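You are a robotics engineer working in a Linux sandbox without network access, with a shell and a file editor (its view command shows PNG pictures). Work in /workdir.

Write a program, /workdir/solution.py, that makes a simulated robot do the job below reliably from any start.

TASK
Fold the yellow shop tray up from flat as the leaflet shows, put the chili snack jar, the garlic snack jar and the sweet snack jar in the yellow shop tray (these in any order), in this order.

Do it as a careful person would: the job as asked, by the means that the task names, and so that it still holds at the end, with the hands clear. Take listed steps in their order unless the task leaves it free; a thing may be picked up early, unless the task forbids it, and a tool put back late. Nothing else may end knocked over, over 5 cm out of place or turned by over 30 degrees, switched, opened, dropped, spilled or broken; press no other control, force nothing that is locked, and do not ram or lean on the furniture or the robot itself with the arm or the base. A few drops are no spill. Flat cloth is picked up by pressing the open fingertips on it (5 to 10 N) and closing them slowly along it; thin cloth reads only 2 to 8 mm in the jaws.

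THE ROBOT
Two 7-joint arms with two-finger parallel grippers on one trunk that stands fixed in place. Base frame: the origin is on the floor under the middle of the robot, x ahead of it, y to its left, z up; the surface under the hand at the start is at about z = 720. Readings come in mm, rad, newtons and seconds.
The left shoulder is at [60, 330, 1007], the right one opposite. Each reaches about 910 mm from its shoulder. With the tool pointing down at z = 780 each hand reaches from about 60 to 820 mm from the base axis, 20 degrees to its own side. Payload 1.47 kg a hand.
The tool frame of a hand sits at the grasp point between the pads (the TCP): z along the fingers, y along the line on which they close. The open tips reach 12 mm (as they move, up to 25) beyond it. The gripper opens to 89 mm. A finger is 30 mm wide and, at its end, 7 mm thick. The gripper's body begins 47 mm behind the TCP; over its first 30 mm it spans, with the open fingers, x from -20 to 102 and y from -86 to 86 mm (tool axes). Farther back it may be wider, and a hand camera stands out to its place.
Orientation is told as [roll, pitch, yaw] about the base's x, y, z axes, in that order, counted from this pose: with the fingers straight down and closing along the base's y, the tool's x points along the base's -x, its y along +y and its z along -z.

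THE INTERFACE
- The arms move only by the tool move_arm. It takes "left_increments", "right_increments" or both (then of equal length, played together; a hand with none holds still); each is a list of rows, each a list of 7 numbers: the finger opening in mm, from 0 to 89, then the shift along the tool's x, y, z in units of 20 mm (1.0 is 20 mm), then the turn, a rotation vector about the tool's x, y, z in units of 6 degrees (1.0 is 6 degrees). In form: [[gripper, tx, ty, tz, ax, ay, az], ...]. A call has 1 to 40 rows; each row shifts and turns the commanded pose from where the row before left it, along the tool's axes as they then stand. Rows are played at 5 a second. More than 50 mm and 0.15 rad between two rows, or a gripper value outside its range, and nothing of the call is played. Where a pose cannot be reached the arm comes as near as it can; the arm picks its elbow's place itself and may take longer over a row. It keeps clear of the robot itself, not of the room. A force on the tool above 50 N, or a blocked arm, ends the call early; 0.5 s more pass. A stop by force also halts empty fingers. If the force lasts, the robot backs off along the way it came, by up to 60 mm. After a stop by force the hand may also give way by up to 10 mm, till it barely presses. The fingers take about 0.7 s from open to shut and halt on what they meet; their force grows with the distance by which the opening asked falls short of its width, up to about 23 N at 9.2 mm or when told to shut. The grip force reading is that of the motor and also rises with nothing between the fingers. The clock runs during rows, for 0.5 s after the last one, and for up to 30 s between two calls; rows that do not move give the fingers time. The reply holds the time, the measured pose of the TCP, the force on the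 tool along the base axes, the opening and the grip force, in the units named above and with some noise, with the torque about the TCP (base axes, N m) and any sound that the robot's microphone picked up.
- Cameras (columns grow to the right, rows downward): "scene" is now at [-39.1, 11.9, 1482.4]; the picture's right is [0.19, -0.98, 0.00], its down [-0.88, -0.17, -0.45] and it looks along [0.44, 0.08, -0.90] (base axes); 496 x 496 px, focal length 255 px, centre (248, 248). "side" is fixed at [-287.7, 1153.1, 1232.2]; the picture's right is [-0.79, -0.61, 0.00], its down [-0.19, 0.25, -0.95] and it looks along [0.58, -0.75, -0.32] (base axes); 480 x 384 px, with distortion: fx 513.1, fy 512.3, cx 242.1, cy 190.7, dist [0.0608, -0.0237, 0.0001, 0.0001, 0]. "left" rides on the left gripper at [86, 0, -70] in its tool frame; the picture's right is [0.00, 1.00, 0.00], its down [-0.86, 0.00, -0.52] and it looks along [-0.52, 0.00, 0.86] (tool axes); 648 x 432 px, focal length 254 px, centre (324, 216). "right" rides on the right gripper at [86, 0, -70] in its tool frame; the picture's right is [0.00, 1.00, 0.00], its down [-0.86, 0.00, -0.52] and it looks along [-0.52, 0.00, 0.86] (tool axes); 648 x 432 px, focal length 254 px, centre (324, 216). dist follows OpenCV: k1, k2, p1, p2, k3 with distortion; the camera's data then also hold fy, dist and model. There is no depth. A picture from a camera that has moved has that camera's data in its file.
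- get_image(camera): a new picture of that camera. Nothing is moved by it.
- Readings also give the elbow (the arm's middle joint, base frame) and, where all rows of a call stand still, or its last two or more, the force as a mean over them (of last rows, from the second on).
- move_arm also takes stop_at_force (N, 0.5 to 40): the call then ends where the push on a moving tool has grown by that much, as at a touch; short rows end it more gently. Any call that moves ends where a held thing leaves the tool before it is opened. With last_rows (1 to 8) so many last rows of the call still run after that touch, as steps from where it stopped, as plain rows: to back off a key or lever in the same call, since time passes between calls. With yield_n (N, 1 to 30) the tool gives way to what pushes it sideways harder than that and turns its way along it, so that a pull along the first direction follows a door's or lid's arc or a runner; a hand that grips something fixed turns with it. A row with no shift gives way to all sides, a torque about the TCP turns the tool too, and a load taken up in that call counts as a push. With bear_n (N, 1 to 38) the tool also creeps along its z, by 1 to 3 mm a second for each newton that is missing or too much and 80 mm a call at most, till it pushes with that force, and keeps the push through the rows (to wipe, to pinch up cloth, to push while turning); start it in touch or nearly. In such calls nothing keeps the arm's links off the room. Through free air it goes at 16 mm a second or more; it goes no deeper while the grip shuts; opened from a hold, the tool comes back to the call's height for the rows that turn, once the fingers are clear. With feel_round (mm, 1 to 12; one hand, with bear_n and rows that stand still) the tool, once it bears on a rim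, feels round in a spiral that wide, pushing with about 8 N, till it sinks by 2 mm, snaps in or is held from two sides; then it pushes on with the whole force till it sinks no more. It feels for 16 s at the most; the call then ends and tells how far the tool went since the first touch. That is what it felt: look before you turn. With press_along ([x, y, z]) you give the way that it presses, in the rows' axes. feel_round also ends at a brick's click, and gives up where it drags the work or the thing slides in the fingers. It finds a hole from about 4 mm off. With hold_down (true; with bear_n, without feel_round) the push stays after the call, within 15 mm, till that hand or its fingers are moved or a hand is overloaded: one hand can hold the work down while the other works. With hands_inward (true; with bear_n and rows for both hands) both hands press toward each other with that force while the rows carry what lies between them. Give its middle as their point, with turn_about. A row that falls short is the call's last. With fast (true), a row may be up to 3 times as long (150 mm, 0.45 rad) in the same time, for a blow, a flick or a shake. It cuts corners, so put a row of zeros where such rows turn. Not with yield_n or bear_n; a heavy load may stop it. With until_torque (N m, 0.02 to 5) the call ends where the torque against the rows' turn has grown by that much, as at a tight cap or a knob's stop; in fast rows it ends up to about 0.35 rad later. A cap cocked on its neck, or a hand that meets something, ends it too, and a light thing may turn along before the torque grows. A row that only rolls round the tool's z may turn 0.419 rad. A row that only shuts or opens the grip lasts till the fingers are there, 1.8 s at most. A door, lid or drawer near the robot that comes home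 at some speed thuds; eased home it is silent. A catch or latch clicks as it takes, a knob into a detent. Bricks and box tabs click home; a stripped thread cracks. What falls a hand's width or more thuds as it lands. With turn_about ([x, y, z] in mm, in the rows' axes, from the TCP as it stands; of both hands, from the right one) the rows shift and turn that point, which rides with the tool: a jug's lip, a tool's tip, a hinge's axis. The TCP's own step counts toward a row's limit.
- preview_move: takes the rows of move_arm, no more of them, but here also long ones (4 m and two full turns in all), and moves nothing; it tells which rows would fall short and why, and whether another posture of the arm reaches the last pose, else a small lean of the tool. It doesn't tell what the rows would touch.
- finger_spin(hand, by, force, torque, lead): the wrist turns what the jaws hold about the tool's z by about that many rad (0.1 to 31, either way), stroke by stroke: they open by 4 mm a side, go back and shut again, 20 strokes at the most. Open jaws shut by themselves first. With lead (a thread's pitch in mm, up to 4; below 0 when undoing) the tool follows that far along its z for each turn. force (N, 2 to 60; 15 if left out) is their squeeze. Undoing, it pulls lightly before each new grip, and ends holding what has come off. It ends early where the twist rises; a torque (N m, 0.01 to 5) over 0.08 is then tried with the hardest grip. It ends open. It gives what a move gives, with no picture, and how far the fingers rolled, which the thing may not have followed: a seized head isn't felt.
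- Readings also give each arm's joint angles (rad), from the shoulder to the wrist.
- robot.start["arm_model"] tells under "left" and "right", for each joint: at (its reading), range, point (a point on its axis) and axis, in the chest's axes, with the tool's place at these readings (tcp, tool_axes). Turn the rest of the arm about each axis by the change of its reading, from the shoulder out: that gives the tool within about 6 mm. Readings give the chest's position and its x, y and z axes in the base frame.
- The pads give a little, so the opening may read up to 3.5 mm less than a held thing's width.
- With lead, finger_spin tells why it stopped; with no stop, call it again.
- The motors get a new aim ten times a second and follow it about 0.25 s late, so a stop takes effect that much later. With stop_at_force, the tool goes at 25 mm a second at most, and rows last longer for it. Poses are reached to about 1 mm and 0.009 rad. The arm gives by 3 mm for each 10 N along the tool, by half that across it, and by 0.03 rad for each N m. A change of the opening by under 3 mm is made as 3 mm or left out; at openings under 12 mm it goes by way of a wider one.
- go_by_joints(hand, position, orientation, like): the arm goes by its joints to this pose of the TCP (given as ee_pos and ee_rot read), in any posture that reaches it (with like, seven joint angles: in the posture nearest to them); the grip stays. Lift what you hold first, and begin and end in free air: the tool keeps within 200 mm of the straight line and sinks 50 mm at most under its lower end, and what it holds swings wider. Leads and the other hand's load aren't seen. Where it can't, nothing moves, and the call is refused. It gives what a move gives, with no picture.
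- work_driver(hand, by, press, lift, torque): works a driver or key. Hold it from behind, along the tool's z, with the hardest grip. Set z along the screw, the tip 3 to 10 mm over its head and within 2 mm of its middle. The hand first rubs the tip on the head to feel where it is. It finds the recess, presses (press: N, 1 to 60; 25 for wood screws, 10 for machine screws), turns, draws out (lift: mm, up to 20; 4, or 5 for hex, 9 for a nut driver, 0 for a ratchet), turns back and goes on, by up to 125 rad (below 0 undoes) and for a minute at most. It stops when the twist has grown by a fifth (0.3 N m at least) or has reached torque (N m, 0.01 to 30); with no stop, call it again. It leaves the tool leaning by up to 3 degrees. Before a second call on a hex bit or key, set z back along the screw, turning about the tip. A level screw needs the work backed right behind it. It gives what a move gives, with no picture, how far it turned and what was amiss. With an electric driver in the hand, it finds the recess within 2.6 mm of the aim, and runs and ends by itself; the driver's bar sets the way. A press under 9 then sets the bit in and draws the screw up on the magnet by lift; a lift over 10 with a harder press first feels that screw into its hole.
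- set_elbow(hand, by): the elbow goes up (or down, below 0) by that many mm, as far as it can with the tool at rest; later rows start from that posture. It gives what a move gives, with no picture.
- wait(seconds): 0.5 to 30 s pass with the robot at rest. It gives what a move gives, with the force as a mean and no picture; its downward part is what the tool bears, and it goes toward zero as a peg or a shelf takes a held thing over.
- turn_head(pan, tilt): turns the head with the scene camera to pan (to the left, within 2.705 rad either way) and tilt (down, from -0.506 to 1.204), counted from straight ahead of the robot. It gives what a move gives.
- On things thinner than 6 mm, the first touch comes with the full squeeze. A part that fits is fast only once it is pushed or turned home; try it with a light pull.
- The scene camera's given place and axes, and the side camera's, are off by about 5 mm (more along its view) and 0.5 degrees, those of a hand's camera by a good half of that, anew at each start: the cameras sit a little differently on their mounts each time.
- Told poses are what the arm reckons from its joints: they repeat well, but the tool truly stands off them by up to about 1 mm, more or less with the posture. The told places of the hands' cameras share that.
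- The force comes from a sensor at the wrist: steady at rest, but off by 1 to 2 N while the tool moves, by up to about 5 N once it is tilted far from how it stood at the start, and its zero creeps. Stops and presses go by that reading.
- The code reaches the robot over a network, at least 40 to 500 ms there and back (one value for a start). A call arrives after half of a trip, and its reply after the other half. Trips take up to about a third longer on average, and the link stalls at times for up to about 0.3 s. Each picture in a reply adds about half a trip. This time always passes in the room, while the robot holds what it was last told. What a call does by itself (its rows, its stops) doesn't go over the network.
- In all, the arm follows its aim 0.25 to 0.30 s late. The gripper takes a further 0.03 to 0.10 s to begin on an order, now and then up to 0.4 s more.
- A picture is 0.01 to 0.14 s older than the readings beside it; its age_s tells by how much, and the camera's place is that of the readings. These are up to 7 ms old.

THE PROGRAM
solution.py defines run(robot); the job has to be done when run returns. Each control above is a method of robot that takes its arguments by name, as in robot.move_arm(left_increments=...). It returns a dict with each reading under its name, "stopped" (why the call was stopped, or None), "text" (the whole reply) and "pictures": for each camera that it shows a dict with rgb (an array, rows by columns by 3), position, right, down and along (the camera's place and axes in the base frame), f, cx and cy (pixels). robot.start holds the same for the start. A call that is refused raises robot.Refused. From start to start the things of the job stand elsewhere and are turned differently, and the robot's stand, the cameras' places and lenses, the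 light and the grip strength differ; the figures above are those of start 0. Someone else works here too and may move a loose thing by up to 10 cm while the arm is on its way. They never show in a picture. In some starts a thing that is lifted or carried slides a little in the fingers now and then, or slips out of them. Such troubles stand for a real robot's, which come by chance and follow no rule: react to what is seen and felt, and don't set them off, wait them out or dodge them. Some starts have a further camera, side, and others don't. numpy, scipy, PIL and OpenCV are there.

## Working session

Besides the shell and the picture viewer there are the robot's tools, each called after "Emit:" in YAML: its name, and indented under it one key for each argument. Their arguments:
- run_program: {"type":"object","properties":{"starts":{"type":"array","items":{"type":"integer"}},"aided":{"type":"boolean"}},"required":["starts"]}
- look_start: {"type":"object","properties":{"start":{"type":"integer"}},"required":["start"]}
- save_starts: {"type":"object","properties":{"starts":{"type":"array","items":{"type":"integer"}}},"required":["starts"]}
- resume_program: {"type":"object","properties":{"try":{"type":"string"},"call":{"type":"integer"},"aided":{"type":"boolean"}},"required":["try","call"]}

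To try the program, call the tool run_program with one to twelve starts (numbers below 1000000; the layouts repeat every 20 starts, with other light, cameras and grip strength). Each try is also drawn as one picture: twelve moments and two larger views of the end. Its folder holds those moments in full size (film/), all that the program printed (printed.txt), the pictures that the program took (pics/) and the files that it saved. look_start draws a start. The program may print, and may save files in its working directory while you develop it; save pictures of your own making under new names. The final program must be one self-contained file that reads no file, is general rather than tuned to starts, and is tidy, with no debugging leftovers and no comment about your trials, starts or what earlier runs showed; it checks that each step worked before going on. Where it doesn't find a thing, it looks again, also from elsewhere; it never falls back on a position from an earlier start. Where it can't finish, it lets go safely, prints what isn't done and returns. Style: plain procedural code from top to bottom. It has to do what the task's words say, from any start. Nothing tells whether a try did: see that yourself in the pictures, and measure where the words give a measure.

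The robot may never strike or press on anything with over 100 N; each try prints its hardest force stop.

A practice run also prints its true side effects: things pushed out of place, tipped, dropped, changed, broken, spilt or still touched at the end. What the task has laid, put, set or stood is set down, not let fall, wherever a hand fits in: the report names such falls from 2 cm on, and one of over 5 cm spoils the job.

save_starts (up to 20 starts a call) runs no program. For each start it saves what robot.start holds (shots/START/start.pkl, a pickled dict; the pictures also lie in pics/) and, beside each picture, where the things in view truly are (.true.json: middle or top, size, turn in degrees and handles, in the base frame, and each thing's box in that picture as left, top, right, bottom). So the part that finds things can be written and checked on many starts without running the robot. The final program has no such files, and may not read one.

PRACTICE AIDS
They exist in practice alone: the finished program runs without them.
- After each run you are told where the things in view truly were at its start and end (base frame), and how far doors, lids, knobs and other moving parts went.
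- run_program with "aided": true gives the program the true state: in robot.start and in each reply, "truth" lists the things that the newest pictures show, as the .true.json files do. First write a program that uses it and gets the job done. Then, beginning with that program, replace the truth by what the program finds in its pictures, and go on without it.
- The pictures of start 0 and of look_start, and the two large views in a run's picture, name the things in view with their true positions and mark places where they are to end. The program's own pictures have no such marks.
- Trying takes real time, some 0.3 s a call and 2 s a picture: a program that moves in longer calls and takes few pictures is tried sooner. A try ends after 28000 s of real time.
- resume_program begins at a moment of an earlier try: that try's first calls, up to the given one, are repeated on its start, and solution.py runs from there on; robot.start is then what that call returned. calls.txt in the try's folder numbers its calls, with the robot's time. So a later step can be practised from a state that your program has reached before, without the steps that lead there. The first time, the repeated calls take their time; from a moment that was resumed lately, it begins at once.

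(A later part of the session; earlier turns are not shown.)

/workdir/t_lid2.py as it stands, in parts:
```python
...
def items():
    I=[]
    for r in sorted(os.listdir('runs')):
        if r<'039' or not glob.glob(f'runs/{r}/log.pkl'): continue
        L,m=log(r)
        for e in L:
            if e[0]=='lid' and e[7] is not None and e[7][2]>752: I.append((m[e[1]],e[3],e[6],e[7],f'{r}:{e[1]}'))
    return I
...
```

Emit:
run_program:
  starts: [31,23,22,35]
  aided: true

```text
start 31: the program ran to its end; ended at 583 s after 293 calls; force stops 0; side effects: none; picture: runs/045_start31/film.png
truly, at the start (base frame, mm): yellow shop tray middle [340.0, 194.0, 721.0], turned -66.0 degrees; chili snack jar middle [459.0, -94.0, 758.0], turned -75.0 degrees; yellow shop tray inside top [344.0, 196.0, 723.0], turned -66.0 degrees; garlic snack jar middle [374.0, -116.0, 758.0], turned -75.0 degrees; sweet snack jar middle [289.0, -139.0, 758.0], turned -75.0 degrees; yellow shop tray back wall middle [416.0, 228.0, 721.0], turned to -0.0 degrees (shut 90.0, open 0.0); yellow shop tray left back ear middle [362.0, 346.0, 721.0], turned to 0.0 degrees (shut 90.0, open 0.0); yellow shop tray right back ear middle [468.0, 109.0, 721.0], turned to -0.0 degrees (shut 90.0, open 0.0); jar board middle [374.0, -116.0, 726.0], turned -75.0 degrees; shop tray leaflet middle [656.0, 19.0, 853.0], turned -90.0 degrees; yellow shop tray right inner wall middle [419.0, 17.0, 721.0], turned to -0.0 degrees (shut 90.0, open 0.0); yellow shop tray left outer wall middle [285.0, 317.0, 721.0], turned to 0.0 degrees (shut 90.0, open 0.0); yellow shop tray right wall top middle [407.0, 44.0, 721.0], turned to -0.0 degrees (shut 90.0, open 0.0); yellow shop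 tray left wall top middle [273.0, 345.0, 721.0], turned to -0.0 degrees (shut 90.0, open 0.0); yellow shop tray right outer wall middle [395.0, 71.0, 721.0], turned to 0.0 degrees (shut 90.0, open 0.0); wide bowl middle [712.0, 323.0, 761.0], turned 90.0 degrees
truly, at the end (base frame, mm): yellow shop tray middle [362.0, 221.0, 721.0], turned -87.0 degrees; chili snack jar middle [367.0, 161.0, 757.0], turned -148.0 degrees; yellow shop tray inside top [366.0, 222.0, 723.0], turned -87.0 degrees; garlic snack jar middle [366.0, 221.0, 757.0], turned -148.0 degrees; sweet snack jar middle [361.0, 278.0, 757.0], turned -148.0 degrees; food container middle [460.0, -390.0, 746.0], turned 94.0 degrees; yellow shop tray left wall top middle [357.0, 327.0, 775.0], turned to 83.9 degrees (shut 90.0, open 0.0); dish cloth middle [281.0, -401.0, 723.0], its own corners [[344.0, -457.0, 721.0], [345.0, -450.0, 723.0], [342.0, -450.0, 724.0], [339.0, -455.0, 725.0]], 27% lying open; yellow shop tray left back ear middle [389.0, 328.0, 747.0], turned to 89.5 degrees (shut 90.0, open 0.0); yellow shop tray left outer wall middle [357.0, 330.0, 748.0], turned to 89.5 degrees (shut 90.0, open 0.0); yellow shop tray left inner wall middle [358.0, 323.0, 749.0], turned to 95.3 degrees (shut 90.0, open 0.0); yellow shop tray left front ear middle [325.0, 325.0, 747.0], turned to 89.5 degrees (shut 90.0, open 0.0); pastry brush middle [495.0, 740.0, 726.0], turned -94.0 degrees; yellow shop tray back wall middle [419.0, 224.0, 748.0], turned to 89.4 degrees (shut 90.0, open 0.0); ribbed bowl middle [720.0, 479.0, 761.0], turned 90.0 degrees; yellow shop tray front wall middle [305.0, 219.0, 748.0], turned to 89.4 degrees (shut 90.0, open 0.0)
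truly, parts that move: yellow shop tray back wall turns from 90 (shut) to 0 (open) degrees: -0 at the start, -0 to 136.4 on the way, 89.4 at the end; yellow shop tray left back ear turns from 90 (shut) to 0 (open) degrees: 0 at the start, -3.7 to 163.7 on the way, 89.5 at the end; yellow shop tray right back ear turns from 90 (shut) to 0 (open) degrees: -0 at the start, -3.7 to 162.3 on the way, 89.5 at the end; yellow shop tray right inner wall turns from 90 (shut) to 0 (open) degrees: -0 at the start, -0 to 100.5 on the way, 98.4 at the end; yellow shop tray left outer wall turns from 90 (shut) to 0 (open) degrees: 0 at the start, 0 to 90.5 on the way, 89.5 at the end; yellow shop tray right wall top turns from 90 (shut) to 0 (open) degrees: -0 at the start, -0 to 99.4 on the way, 80.8 at the end; yellow shop tray left wall top turns from 90 (shut) to 0 (open) degrees: -0 at the start, -0 to 99.4 on the way, 83.9 at the end; yellow shop tray right outer wall turns from 90 (shut) to 0 (open) degrees: 0 at the start, -0.1 to 90.5 on the way, 89.5 at the end
Done: the tray is folded and the three jars stand in it.
END 293 582.2 4

start 23: the program ran to its end; ended at 574 s after 308 calls; force stops 0; side effects: none; picture: runs/045_start23/film.png
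truly, at the start (base frame, mm): yellow shop tray middle [545.0, 148.0, 721.0], turned -103.0 degrees; chili snack jar middle [602.0, -210.0, 758.0], turned -81.0 degrees; yellow shop tray inside top [549.0, 148.0, 723.0], turned -103.0 degrees; garlic snack jar middle [516.0, -224.0, 758.0], turned -81.0 degrees; sweet snack jar middle [429.0, -239.0, 758.0], turned -81.0 degrees; yellow shop tray front wall middle [464.0, 167.0, 721.0], turned to -0.0 degrees (shut 90.0, open 0.0); yellow shop tray right front ear middle [437.0, 40.0, 721.0], turned to 0.0 degrees (shut 90.0, open 0.0); yellow shop tray right outer wall middle [516.0, 17.0, 721.0], turned to 0.0 degrees (shut 90.0, open 0.0); yellow shop tray right wall top middle [509.0, -12.0, 721.0], turned to -0.0 degrees (shut 90.0, open 0.0); jar board middle [516.0, -224.0, 726.0], turned -81.0 degrees; yellow shop tray left front ear middle [494.0, 293.0, 721.0], turned to -0.0 degrees (shut 90.0, open 0.0); yellow shop tray right inner wall middle [503.0, -41.0, 721.0], turned to -0.0 degrees (shut 90.0, open 0.0); yellow shop tray back wall middle [626.0, 130.0, 721.0], turned to -0.0 degrees (shut 90.0, open 0.0); yellow shop tray right back ear middle [597.0, 4.0, 721.0], turned to -0.0 degrees (shut 90.0, open 0.0); yellow shop tray left outer wall middle [575.0, 280.0, 721.0], turned to 0.0 degrees (shut 90.0, open 0.0); yellow shop tray left wall top middle [582.0, 309.0, 721.0], turned to -0.0 degrees (shut 90.0, open 0.0)
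truly, at the end (base frame, mm): yellow shop tray middle [475.0, 109.0, 721.0], turned -87.0 degrees; chili snack jar middle [481.0, 51.0, 757.0], turned -152.0 degrees; yellow shop tray inside top [479.0, 109.0, 723.0], turned -87.0 degrees; garlic snack jar middle [477.0, 109.0, 757.0], turned -152.0 degrees; sweet snack jar middle [473.0, 167.0, 757.0], turned -152.0 degrees; dish cloth middle [431.0, -501.0, 723.0], its own corners [[494.0, -557.0, 721.0], [495.0, -550.0, 723.0], [492.0, -550.0, 724.0], [489.0, -555.0, 725.0]], 27% lying open; yellow shop tray left wall top middle [469.0, 214.0, 775.0], turned to 81.0 degrees (shut 90.0, open 0.0); yellow shop tray left front ear middle [437.0, 212.0, 747.0], turned to 89.5 degrees (shut 90.0, open 0.0); yellow shop tray left outer wall middle [469.0, 217.0, 748.0], turned to 89.5 degrees (shut 90.0, open 0.0); yellow shop tray left inner wall middle [469.0, 210.0, 750.0], turned to 98.1 degrees (shut 90.0, open 0.0); yellow shop tray left back ear middle [501.0, 215.0, 747.0], turned to 89.5 degrees (shut 90.0, open 0.0); food container middle [610.0, -490.0, 746.0], turned 94.0 degrees; yellow shop tray front wall middle [418.0, 106.0, 748.0], turned to 89.4 degrees (shut 90.0, open 0.0); yellow shop tray back wall middle [532.0, 112.0, 748.0], turned to 89.4 degrees (shut 90.0, open 0.0); pastry brush middle [645.0, 640.0, 726.0], turned -94.0 degrees; jar board middle [516.0, -224.0, 726.0], turned -81.0 degrees
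truly, parts that move: yellow shop tray front wall turns from 90 (shut) to 0 (open) degrees: -0 at the start, -0 to 135.1 on the way, 89.4 at the end; yellow shop tray right front ear turns from 90 (shut) to 0 (open) degrees: 0 at the start, -1.5 to 162.2 on the way, 89.5 at the end; yellow shop tray right outer wall turns from 90 (shut) to 0 (open) degrees: 0 at the start, 0 to 90.5 on the way, 89.5 at the end; yellow shop tray right wall top turns from 90 (shut) to 0 (open) degrees: -0 at the start, -0 to 99.6 on the way, 81.6 at the end; yellow shop tray left front ear turns from 90 (shut) to 0 (open) degrees: -0 at the start, -1.5 to 160.8 on the way, 89.5 at the end; yellow shop tray right inner wall turns from 90 (shut) to 0 (open) degrees: -0 at the start, -0 to 99.8 on the way, 97.5 at the end; yellow shop tray back wall turns from 90 (shut) to 0 (open) degrees: -0 at the start, -0 to 135.9 on the way, 89.4 at the end; yellow shop tray right back ear turns from 90 (shut) to 0 (open) degrees: -0 at the start, -2.8 to 163.4 on the way, 89.5 at the end
Done: the tray is folded and the three jars stand in it.
END 308 574.2 4

start 22: the program ran to its end; ended at 661 s after 315 calls; force stops 0; side effects: none; picture: runs/045_start22/film.png
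truly, at the start (base frame, mm): yellow shop tray middle [579.0, 277.0, 721.0], turned -82.0 degrees; chili snack jar middle [660.0, -43.0, 758.0], turned -86.0 degrees; yellow shop tray inside top [583.0, 277.0, 723.0], turned -82.0 degrees; garlic snack jar middle [573.0, -49.0, 758.0], turned -86.0 degrees; sweet snack jar middle [485.0, -56.0, 758.0], turned -86.0 degrees; jar board middle [573.0, -49.0, 726.0], turned -86.0 degrees; yellow shop tray left front ear middle [480.0, 394.0, 721.0], turned to -0.0 degrees (shut 90.0, open 0.0); yellow shop tray front wall middle [496.0, 265.0, 721.0], turned to -0.0 degrees (shut 90.0, open 0.0); yellow shop tray left outer wall middle [560.0, 410.0, 721.0], turned to 0.0 degrees (shut 90.0, open 0.0); dish cloth middle [481.0, -351.0, 723.0], its own corners [[544.0, -407.0, 721.0], [545.0, -400.0, 723.0], [542.0, -400.0, 724.0], [539.0, -405.0, 725.0]], 27% lying open; yellow shop tray left wall top middle [556.0, 440.0, 721.0], turned to -0.0 degrees (shut 90.0, open 0.0); yellow shop tray left inner wall middle [552.0, 469.0, 721.0], turned to -0.0 degrees (shut 90.0, open 0.0); yellow shop tray right front ear middle [516.0, 137.0, 721.0], turned to 0.0 degrees (shut 90.0, open 0.0); yellow shop tray right inner wall middle [606.0, 84.0, 721.0], turned to -0.0 degrees (shut 90.0, open 0.0); yellow shop tray left back ear middle [642.0, 416.0, 721.0], turned to 0.0 degrees (shut 90.0, open 0.0); yellow shop tray back wall middle [661.0, 288.0, 721.0], turned to -0.0 degrees (shut 90.0, open 0.0)
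truly, at the end (base frame, mm): yellow shop tray middle [504.0, 306.0, 721.0], turned -86.0 degrees; chili snack jar middle [512.0, 248.0, 757.0], turned -6.0 degrees; yellow shop tray inside top [508.0, 306.0, 723.0], turned -86.0 degrees; garlic snack jar middle [506.0, 305.0, 757.0], turned -6.0 degrees; sweet snack jar middle [503.0, 366.0, 757.0], turned -7.0 degrees; dish cloth middle [481.0, -351.0, 723.0], its own corners [[544.0, -407.0, 721.0], [545.0, -400.0, 723.0], [542.0, -400.0, 724.0], [539.0, -405.0, 725.0]], 27% lying open; yellow shop tray left wall top middle [496.0, 411.0, 775.0], turned to 82.8 degrees (shut 90.0, open 0.0); yellow shop tray left front ear middle [464.0, 408.0, 747.0], turned to 89.5 degrees (shut 90.0, open 0.0); yellow shop tray left outer wall middle [496.0, 414.0, 748.0], turned to 89.5 degrees (shut 90.0, open 0.0); yellow shop tray left inner wall middle [496.0, 407.0, 749.0], turned to 96.3 degrees (shut 90.0, open 0.0); yellow shop tray left back ear middle [528.0, 413.0, 747.0], turned to 89.5 degrees (shut 90.0, open 0.0); food container middle [660.0, -340.0, 746.0], turned 94.0 degrees; yellow shop tray front wall middle [447.0, 302.0, 748.0], turned to 89.3 degrees (shut 90.0, open 0.0); yellow shop tray back wall middle [560.0, 310.0, 748.0], turned to 89.3 degrees (shut 90.0, open 0.0); pastry brush middle [695.0, 790.0, 726.0], turned -94.0 degrees; jar board middle [573.0, -49.0, 726.0], turned -86.0 degrees
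truly, parts that move: yellow shop tray left front ear turns from 90 (shut) to 0 (open) degrees: -0 at the start, -1 to 163.5 on the way, 89.5 at the end; yellow shop tray front wall turns from 90 (shut) to 0 (open) degrees: -0 at the start, -0 to 134.8 on the way, 89.3 at the end; yellow shop tray left outer wall turns from 90 (shut) to 0 (open) degrees: 0 at the start, 0 to 90.5 on the way, 89.5 at the end; yellow shop tray left wall top turns from 90 (shut) to 0 (open) degrees: -0 at the start, -0 to 99.3 on the way, 82.8 at the end; yellow shop tray left inner wall turns from 90 (shut) to 0 (open) degrees: -0 at the start, -0 to 100.5 on the way, 96.3 at the end; yellow shop tray right front ear turns from 90 (shut) to 0 (open) degrees: 0 at the start, -1 to 162.1 on the way, 89.5 at the end; yellow shop tray right inner wall turns from 90 (shut) to 0 (open) degrees: -0 at the start, -0 to 101.8 on the way, 98.2 at the end; yellow shop tray left back ear turns from 90 (shut) to 0 (open) degrees: 0 at the start, -3.3 to 163.5 on the way, 89.5 at the end
Done: the tray is folded and the three jars stand in it.
END 315 660.8 4

start 35: the program ran to its end; ended at 632 s after 292 calls; force stops 0; side effects: none; picture: runs/045_start35/film.png
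truly, at the start (base frame, mm): yellow shop tray middle [453.0, 70.0, 721.0], turned -109.0 degrees; chili snack jar middle [559.0, -248.0, 758.0], turned -84.0 degrees; yellow shop tray inside top [456.0, 69.0, 723.0], turned -109.0 degrees; garlic snack jar middle [472.0, -257.0, 758.0], turned -84.0 degrees; sweet snack jar middle [384.0, -265.0, 758.0], turned -84.0 degrees; yellow shop tray left back ear middle [573.0, 165.0, 721.0], turned to 0.0 degrees (shut 90.0, open 0.0); yellow shop tray left wall top middle [508.0, 226.0, 721.0], turned to -0.0 degrees (shut 90.0, open 0.0); wide bowl middle [812.0, 174.0, 761.0], turned 90.0 degrees; yellow shop tray left inner wall middle [517.0, 253.0, 721.0], turned to -0.0 degrees (shut 90.0, open 0.0); yellow shop tray left outer wall middle [498.0, 197.0, 721.0], turned to 0.0 degrees (shut 90.0, open 0.0); jar board middle [472.0, -257.0, 726.0], turned -84.0 degrees; pastry wrapper middle [812.0, 165.0, 730.0], its own corners [[841.0, 154.0, 732.0], [825.0, 190.0, 728.0], [786.0, 178.0, 726.0], [803.0, 134.0, 730.0]], 100% lying open; yellow shop tray back wall middle [531.0, 42.0, 721.0], turned to -0.0 degrees (shut 90.0, open 0.0); pastry wrapper middle [819.0, 166.0, 730.0], its own corners [[855.0, 163.0, 734.0], [827.0, 197.0, 726.0], [785.0, 172.0, 726.0], [807.0, 134.0, 730.0]], 100% lying open; pastry wrapper middle [816.0, 153.0, 729.0], its own corners [[844.0, 136.0, 735.0], [837.0, 175.0, 728.0], [788.0, 169.0, 725.0], [793.0, 132.0, 729.0]], 100% lying open; pastry wrapper middle [814.0, 144.0, 726.0], its own corners [[835.0, 136.0, 727.0], [816.0, 172.0, 724.0], [792.0, 152.0, 724.0], [811.0, 119.0, 739.0]], 100% lying open
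truly, at the end (base frame, mm): yellow shop tray middle [410.0, 88.0, 721.0], turned -85.0 degrees; chili snack jar middle [417.0, 28.0, 757.0], turned -154.0 degrees; yellow shop tray inside top [414.0, 88.0, 723.0], turned -85.0 degrees; garlic snack jar middle [413.0, 87.0, 757.0], turned -155.0 degrees; sweet snack jar middle [408.0, 146.0, 757.0], turned -155.0 degrees; dish cloth middle [381.0, -551.0, 723.0], its own corners [[444.0, -607.0, 721.0], [445.0, -600.0, 723.0], [442.0, -600.0, 724.0], [439.0, -605.0, 725.0]], 27% lying open; yellow shop tray left wall top middle [401.0, 193.0, 775.0], turned to 83.1 degrees (shut 90.0, open 0.0); food container middle [560.0, -540.0, 746.0], turned 94.0 degrees; yellow shop tray left outer wall middle [401.0, 196.0, 748.0], turned to 89.5 degrees (shut 90.0, open 0.0); yellow shop tray left back ear middle [433.0, 196.0, 747.0], turned to 89.5 degrees (shut 90.0, open 0.0); yellow shop tray left inner wall middle [402.0, 189.0, 749.0], turned to 96.0 degrees (shut 90.0, open 0.0); yellow shop tray left front ear middle [369.0, 190.0, 747.0], turned to 89.5 degrees (shut 90.0, open 0.0); pastry brush middle [595.0, 590.0, 726.0], turned -94.0 degrees; yellow shop tray back wall middle [467.0, 93.0, 748.0], turned to 89.4 degrees (shut 90.0, open 0.0); yellow shop tray front wall middle [353.0, 83.0, 748.0], turned to 89.4 degrees (shut 90.0, open 0.0); jar board middle [472.0, -257.0, 726.0], turned -84.0 degrees
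truly, parts that move: yellow shop tray left back ear turns from 90 (shut) to 0 (open) degrees: 0 at the start, -3.6 to 160.9 on the way, 89.5 at the end; yellow shop tray left wall top turns from 90 (shut) to 0 (open) degrees: -0 at the start, -0 to 99.4 on the way, 83.1 at the end; yellow shop tray left inner wall turns from 90 (shut) to 0 (open) degrees: -0 at the start, -0 to 100.9 on the way, 96 at the end; yellow shop tray left outer wall turns from 90 (shut) to 0 (open) degrees: 0 at the start, 0 to 90.5 on the way, 89.5 at the end; yellow shop tray back wall turns from 90 (shut) to 0 (open) degrees: -0 at the start, -0 to 136.3 on the way, 89.4 at the end; yellow shop tray left front ear turns from 90 (shut) to 0 (open) degrees: -0 at the start, -2.7 to 164.8 on the way, 89.5 at the end; yellow shop tray right inner wall turns from 90 (shut) to 0 (open) degrees: -0 at the start, -0 to 101.2 on the way, 94.7 at the end; yellow shop tray right wall top turns from 90 (shut) to 0 (open) degrees: -0 at the start, -0 to 98.9 on the way, 84.5 at the end
Done: the tray is folded and the three jars stand in it.
END 292 631.1 4
```

```bash
cd /workdir; cat > an.py <<'E'
import re,glob,sys,collections,numpy as np
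for f in sorted(glob.glob(f'runs/{sys.argv[1]}*/trace.txt')):
    L=open(f).read().split('\n'); M=[l for l in L if l.startswith('   m')]; J=[l for l in L if l.startswith('   j')]
    q=[(abs(float(b)),abs(float(a)),l.split()[1],l.split()[3][-18:]) for l in M for a,b in re.findall(r'q(-?[\d.]+),(-?[\d.]+)',l)] or [(0,0,0,0)]
    F=[(float(re.search(r' (-?\d\.\d\d) \[',l).group(1)),np.hypot(*map(float,(re.search(r'err \[(.*?)\]',l) or [0,'0 0'])[1].split()[:2])),l.split()[1]) for l in L if l.startswith('FIT') and 'survey' not in l and 'make_room' not in l]
    C=[(int(l.split('CLOSE')[1]),l.split()[3][-18:]) for l in M if 'CLOSE' in l]
    n=lambda s:sum(s in l for l in M)
    print(f[5:-10],'q2min',min(q)[::2],min(q)[3],'q1max',max(x[1] for x in q),'dq',max([float(x) for l in J for x in re.findall(r'dq ([\d.]+)',l)] or [0]),'dp',max([float(x) for l in J for x in re.findall(r'dp ([\d.]+)',l)] or [0]),'| share',min(F or [(0,0,0)])[::2],'err %.1f@%s'%max([x[1:] for x in F] or [(0,0)]),'| close',min(C or [0]),'| under',n('get_under>touch'),'ears',n('bend_ear')//2,'locks',n('lock_flap>touch'),'takes',n('take_jar>over'),'jars',sum('STEP' in l and 'place_jar' in l for l in L),'brace',[re.search(r'\[.*?([\d.]+) *\] F\[.*?(-?[\d.]+) *\]',l).groups() for l in M if 'brace l' in l][-1:])
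E
python3 an.py '04[45]'; grep NOTE runs/045*/trace.txt | grep -v 'click\|left the tool' | cut -c6-260; grep ' j ' runs/045_start22/trace.txt | cut -c1-170 | sed -n '1,9p;60,72p'
```

```text
044_start20 q2min (0, 0) 0 q1max 0 dq 0 dp 0 | share (0.73, '192') err 3.7@260 | close (8, 'lose_end>roll_flap') | under 4 ears 5 locks 2 takes 3 jars 4 brace [('51.6', '7.5')]
044_start23 q2min (0, 0) 0 q1max 0 dq 0 dp 0 | share (0.57, '192') err 5.4@239 | close (5, 'lose_end>roll_flap') | under 4 ears 5 locks 2 takes 1 jars 1 brace [('52.', '6.3')]
044_start24 q2min (0, 0) 0 q1max 0 dq 0 dp 0 | share (0.72, '266') err 1.7@52 | close (7, 'fold_ears>bend_ear') | under 4 ears 5 locks 2 takes 3 jars 3 brace [('51.5', '6.7')]
044_start26 q2min (0, 0) 0 q1max 0 dq 0 dp 0 | share (0.67, '111') err 4.0@144 | close (5, 'lose_end>roll_flap') | under 4 ears 5 locks 2 takes 3 jars 3 brace [('51.5', '7.2')]
044_start28 q2min (0, 0) 0 q1max 0 dq 0 dp 0 | share (0.62, '189') err 5.1@257 | close (7, 'fold_ears>bend_ear') | under 4 ears 5 locks 2 takes 3 jars 4 brace [('51.8', '6.5')]
044_start29 q2min (0, 0) 0 q1max 0 dq 0 dp 0 | share (0.67, '157') err 5.5@263 | close (7, 'lose_end>roll_flap') | under 4 ears 5 locks 2 takes 3 jars 3 brace [('51.8', '6.6')]
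044_start31 q2min (0, 0) 0 q1max 0 dq 0 dp 0 | share (0, 0) err 0.0@0 | close 0 | under 0 ears 0 locks 0 takes 0 jars 0 brace []
044_start32 q2min (0, 0) 0 q1max 0 dq 0 dp 0 | share (0.63, '107') err 3.8@254 | close (7, 'fold_ears>bend_ear') | under 4 ears 5 locks 2 takes 3 jars 3 brace [('50.8', '6.9')]
045_start22 q2min (0.11, '272') lace_jar>stand_jar q1max 2.5 dq 0.1 dp 1.1 | share (0.61, '121') err 3.7@151 | close 0 | under 4 ears 4 locks 2 takes 3 jars 6 brace [('51.9', '6.8')]
045_start23 q2min (0.2, '101') fold_wall>stand_by q1max 2.8 dq 0.09 dp 0.9 | share (0.64, '60') err 2.1@114 | close (7, 'fold_ears>bend_ear') | under 4 ears 5 locks 2 takes 3 jars 3 brace [('50.4', '6.7')]
045_start31 q2min (0.05, '141') raise_flap q1max 2.4 dq 0.11 dp 1.7 | share (0.62, '75') err 5.0@143 | close (6, 'fold_ears>bend_ear') | under 4 ears 5 locks 2 takes 3 jars 3 brace [('51.7', '6.3')]
045_start35 q2min (0.01, '277') ray>hover>stand_by q1max 2.8 dq 0.12 dp 1.5 | share (0.62, '143') err 1.5@133 | close (6, 'lose_end>roll_flap') | under 4 ears 5 locks 2 takes 3 jars 3 brace [('52.', '6.2')]
   j 6 14.1 make_room>park>travel right [-2.2, 0.7, 2.3, 2.4, -0.5, 1.3, -1.9] dq 0.10 dp 0.2 sw 33 None
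   j 8 17.0 make_room>hover>travel left [1.2, -0.7, -1.3, 2.3, -0.7, 1.1, -1.9] dq 0.03 dp 0.3 sw 40 None
   j 9 19.0 make_room>hover>travel left [1.8, -0.8, -1.9, 2.1, -0.9, 1.0, -1.1] dq 0.02 dp 0.4 sw 45 None
   j 11 20.7 make_room>hover>travel left [1.8, -0.8, -1.9, 2.0, -0.9, 1.0, -1.0] dq 0.02 dp 0.4 sw 46 None
   j 19 32.6 make_room>hover>travel left [1.7, -0.8, -1.8, 2.1, -0.9, 1.0, -1.1] dq 0.00 dp 0.4 sw 44 None
   j 26 43.3 make_room>hover>travel left [1.6, -0.7, -1.8, 2.2, -0.9, 1.0, -1.2] dq 0.01 dp 0.7 sw 44 None
   j 33 53.2 make_room>hover>travel left [1.6, -0.7, -1.8, 2.2, -0.9, 1.0, -1.2] dq 0.01 dp 0.3 sw 44 None
   j 36 57.9 calibrate>stand_by>travel left [1.7, -0.7, -1.8, 2.1, -0.8, 1.1, 0.4] dq 0.01 dp 0.5 sw 43 None
   j 37 59.8 calibrate>stand_by>travel right [-1.4, 0.6, 2.0, 2.3, -0.5, 1.2, -1.8] dq 0.05 dp 0.4 sw 33 None
```

View /workdir/runs/045_start22/film.png

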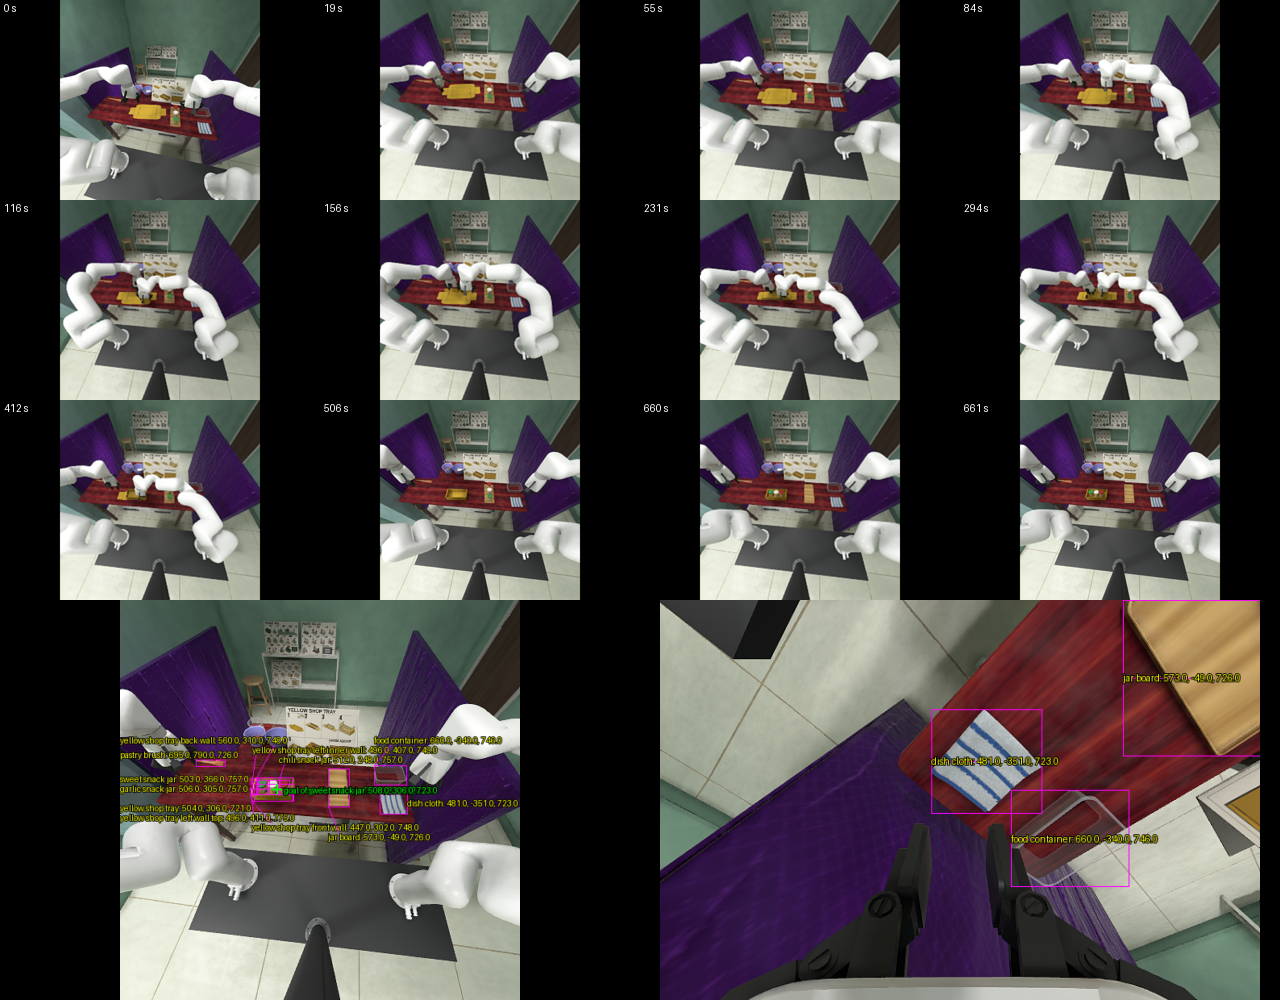

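```bash
cd /workdir && sed -n '/STEP.*place_jar/,$p' runs/045_start22/trace.txt | grep 'LID\|STEP' | cut -c1-150; grep -h '^FIT' runs/04[45]*/trace.txt | python3 -c "
import sys,re,collections,numpy as np
D=collections.defaultdict(list)
for l in sys.stdin:
    w=l.split(); e=re.search(r'err \[(.*?)\]',l); k=(w[2].replace('>after_fit','').replace('>look','')[-34:],w[3],len(re.findall(r' [wef][LR]',l))//3)
    if e: D[k].append((float(w[4]),*map(float,e.group(1).split())))
for k,v in D.items():
    v=np.array(v); print(k,len(v),'share %.2f %.2f'%(v[:,0].min(),np.median(v[:,0])),'mean',v[:,1:].mean(0).round(1),'max',abs(v[:,1:]).max(0))
"; grep -h 'FIT 1[345]' runs/045_start31/trace.txt | cut -c1-200;  grep -h 'FIT 1[45]' runs/044_start26/trace.txt | cut -c1-200; grep 'q-\?[0-9.]*,-\?0\.\(0\|1[0-5]\)' runs/045*/trace.txt | cut -c10-150
```

```text
STEP 233 510.9 place_jar ('sweet', -59)
LID 239 left sweet 5.8 [485.  -56.8 791. ] [485.0, -56.0, 758.0]
STEP 239 521.2 place_jar ('sweet', -59)
LID 242 left sweet 5.6 [484.8 -57.  791. ] [485.0, -56.0, 758.0]
LID 256 left sweet 5.8 [505.1 363.9 791. ] [503.0, 366.0, 757.0]
STEP 256 554.0 place_jar ('garlic', 0)
LID 260 left garlic 8.1 [573.  -49.8 791. ] [573.0, -49.0, 758.0]
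STEP 260 559.8 place_jar ('garlic', 0)
LID 263 left garlic 8.4 [573.5 -50.  791. ] [573.0, -49.0, 758.0]
LID 277 left garlic 13.2 [506.9 304.8 791. ] [506.0, 305.0, 757.0]
STEP 277 591.8 place_jar ('chili', 59)
LID 281 left chili 6.2 [661.2 -44.  791. ] [660.0, -43.0, 758.0]
STEP 281 597.6 place_jar ('chili', 59)
LID 284 left chili 5.8 [661.  -44.2 791. ] [660.0, -43.0, 758.0]
LID 298 left chili 1.9 [514.1 246.5 791. ] [512.0, 248.0, 757.0]
LID 315 scene sweet 4.3 [499.6 362.9 791. ] [503.0, 366.0, 757.0]
LID 315 scene garlic 13.2 [506.7 305.2 791. ] [506.0, 305.0, 757.0]
LID 315 scene chili 3.5 [508.6 247.  791. ] [512.0, 248.0, 757.0]
('survey>search_tray', 's', 0) 12 share 0.84 0.91 mean [-1.2 -3.4  0.2] max [17.6  9.5  0.6]
('make_room>hover', 'l', 0) 56 share 0.65 0.92 mean [-0.1  1.5 -0. ] max [3.8 5.5 1. ]
('calibrate', 'lrlrlrs', 0) 11 share 0.92 0.96 mean [-0.   0.2  0. ] max [0.7 1.1 0.4]
('fold_wall>hold>take_stations>hover', 'lr', 0) 22 share 0.78 0.90 mean [-0.   0.1  0. ] max [1.1 1.  0.5]
('fold_wall>hold>hover', 'l', 0) 11 share 0.65 0.88 mean [0.3 0.6 0.1] max [1.1 1.4 0.4]
('fold_wall>hold', 'l', 0) 11 share 0.64 0.90 mean [0.3 0.6 0.1] max [1.1 1.5 0.4]
('fold_wall', 'lr', 0) 22 share 0.74 0.92 mean [-0.1  0.2 -0. ] max [1.5 0.8 0.4]
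('fold_wall>hold>hover', 'r', 0) 11 share 0.62 0.93 mean [-0.1 -0.1  0. ] max [0.8 0.6 0.4]
('fold_wall>hold', 'r', 0) 11 share 0.65 0.92 mean [-0.1 -0.1  0. ] max [1.  0.7 0.4]
('fold_ears>hold>take_stations>hover', 'lr', 0) 11 share 0.77 0.92 mean [-0.   0.2 -0.1] max [1.5 0.6 0.4]
('fold_ears>hold>hover', 'l', 0) 11 share 0.71 0.90 mean [-0.4  0.5 -0.1] max [1.7 1.3 0.5]
('fold_ears>hold', 'l', 0) 11 share 0.65 0.87 mean [-0.1  0.5 -0. ] max [1.9 1.3 0.4]
('fold_ears', 'l', 1) 11 share 0.61 0.77 mean [0.  0.1 0. ] max [0.8 1.5 0.5]
('fold_ears>hold>take_stations>hover', 'lr', 1) 11 share 0.73 0.90 mean [-0.1  0.2 -0.1] max [1.4 0.8 0.4]
('fold_ears>hold>hover', 'r', 1) 11 share 0.65 0.92 mean [ 0.  -0.1 -0.1] max [1.4 0.8 0.5]
('fold_ears>hold', 'r', 1) 11 share 0.76 0.90 mean [ 0.  -0.1 -0.1] max [1.3 0.8 0.5]
('fold_ears', 'r', 2) 11 share 0.78 0.86 mean [-0.   0.4  0.1] max [1.  1.5 0.3]
('raise_flap', 'r', 2) 11 share 0.62 0.79 mean [ 1.3  0.9 -0.4] max [4.8 1.8 1. ]
('close_end>brace>hover', 'lr', 2) 11 share 0.67 0.79 mean [ 1.   0.5 -0.1] max [4.  1.  0.7]
('hold>take_stations>hover', 'lr', 3) 11 share 0.82 0.89 mean [-0.1  0.5  0. ] max [1.3 1.4 0.4]
('hold>hover', 'l', 3) 11 share 0.64 0.82 mean [-0.4  0.6 -0. ] max [1.4 1.6 0.4]
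('hold', 'l', 3) 11 share 0.57 0.80 mean [-0.4  0.6 -0. ] max [1.3 1.3 0.4]
('raise_flap', 'l', 3) 11 share 0.62 0.76 mean [-0.4 -0.4 -0.2] max [1.2 1.8 0.5]
('take_stations>hover', 'lr', 4) 11 share 0.82 0.86 mean [-0.1  0.2 -0.2] max [1.1 0.9 0.7]
('ill_tray>place_jar>stand_jar>hover', 'l', 4) 9 share 0.84 0.88 mean [ 0.1 -0.4 -0.1] max [1.9 1.5 0.3]
('ill_tray>place_jar>stand_jar>hover', 'r', 4) 23 share 0.66 0.73 mean [ 0.3 -2.3  0.1] max [0.8 5.5 0.4]
('fill_tray>hover', 'lr', 4) 10 share 0.79 0.86 mean [-0.1  0.1 -0.2] max [1.  0.7 0.6]
FIT 133 fold_ears>look>after_fit r 0.86 [363.6 220.8 -87. ] err [ 0.6  0.  -0.1] wL 77/77 wR 73/77 eL-1 92/84 eL1 90/91 eR-1 91/91 eR1 92/92
FIT 143 raise_flap>look>after_fit r 0.79 [368.2 222.2 -88. ] err [ 4.8  1.4 -0.9] wL 82/77 wR 74/77 eL-1 92/84 eL1 90/91 eR-1 89/91 eR1 90 fR0 26/28
FIT 153 close_end>brace>hover>look>after_fit lr 0.68 [367.  221.5 -87.4] err [ 4.   0.5 -0.5] wL 82/77 wR 74/77 eL-1 93/84 eL1 91/91 eR-1 93/91 eR1 90 fR0 27/28
FIT 14 make_room>hover>look>after_fit l 0.93 [504.7 173.5 -76.5] err [ 0.7 -0.5  0.2] 
FIT 144 raise_flap>look>after_fit r 0.75 [471.2 178.5 -85.8] err [ 3.6  1.7 -0.7] wL 81/77 wR 74/78 eL-1 90/82 eL1 93/93 eR-1 88/91 eR1 93 fR0 29/30
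FIT 153 close_end>brace>hover>look>after_fit lr 0.90 [469.4 178.  -84.7] err [2.  1.  0.3] wL 80/77 wR 75/78 eL-1 90/82 eL1 93/93 eR-1 88/91 eR1 93 fR0 29/30
start22/trace.txt:   m 272 581.1 fill_tray>place_jar>stand_jar l [ -0.1  -1.4 122.1] F[ 0.2  0.5 -0.6] g49 s6 q-0.9,0.11 
start22/trace.txt:   m 276 591.8 fill_tray>place_jar>release>rise l [  0.1  -1.7 119.7] F[ 0.4  0.3 -0.1] g66 s7 q-0.9,0.14 
start22/trace.txt:   m 291 616.5 fill_tray>place_jar>stand_jar>hover l [-57.7  -3.3 120.7] F[ 0.2  0.3 -0.6] g49 s6 q-0.6,0.14 
start22/trace.txt:   m 293 618.3 fill_tray>place_jar>stand_jar l [-57.8  -3.2 120.8] F[ 0.2  0.4 -0.5] g49 s6 q-0.6,0.14 
start22/trace.txt:   m 297 628.9 fill_tray>place_jar>release>rise l [-58.2  -4.2 120.8] F[ 0.4  0.5 -0.2] g66 s7 q-0.6,0.15 
start31/trace.txt:   m 141 290.3 raise_flap r [248.4  -0.6 130.7] F[ 0.4 -0.4 -0.1] g54 s3 q-0.3,0.05 
start35/trace.txt:   m 35 68.5 calibrate l [109.8   0.3 169.2] F[ 0.1  0.3 -0.1] g89 s21 q1.4,-0.41 r [110.4  -0.3 169.9] F[ 0.2 -0.1 -0.1] g
start35/trace.txt:   m 87 190.4 fold_wall>rise r [ 60.5 -96.   92.3] F[ 0.3 -0.  -0.1] g44 s7 q-0.3,0.13 
start35/trace.txt:   m 135 296.8 raise_flap r [243.4   1.4 100.6] F[-0.  -0.1  0. ] g54 s5 q-0.9,0.09 
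start35/trace.txt:   m 142 320.3 raise_flap r [189.9 -30.2 129.9] F[-0.  -0.2  0. ] g0 s-7 q-0.5,-0.14 
start35/trace.txt:   m 233 517.4 fill_tray>place_jar>stand_jar>hover r [158.7   1.5 120.4] F[ 0.  -0.6 -0.4] g49 s-8 q-1.5,-0.15 
start35/trace.txt:   m 277 606.0 fill_tray>hover>stand_by l [139.5 -40.  124.6] F[ 0.   0.3 -0.2] g0 s22 q-1.6,0.38 r [139.7 -39.  125.6] F[-
```

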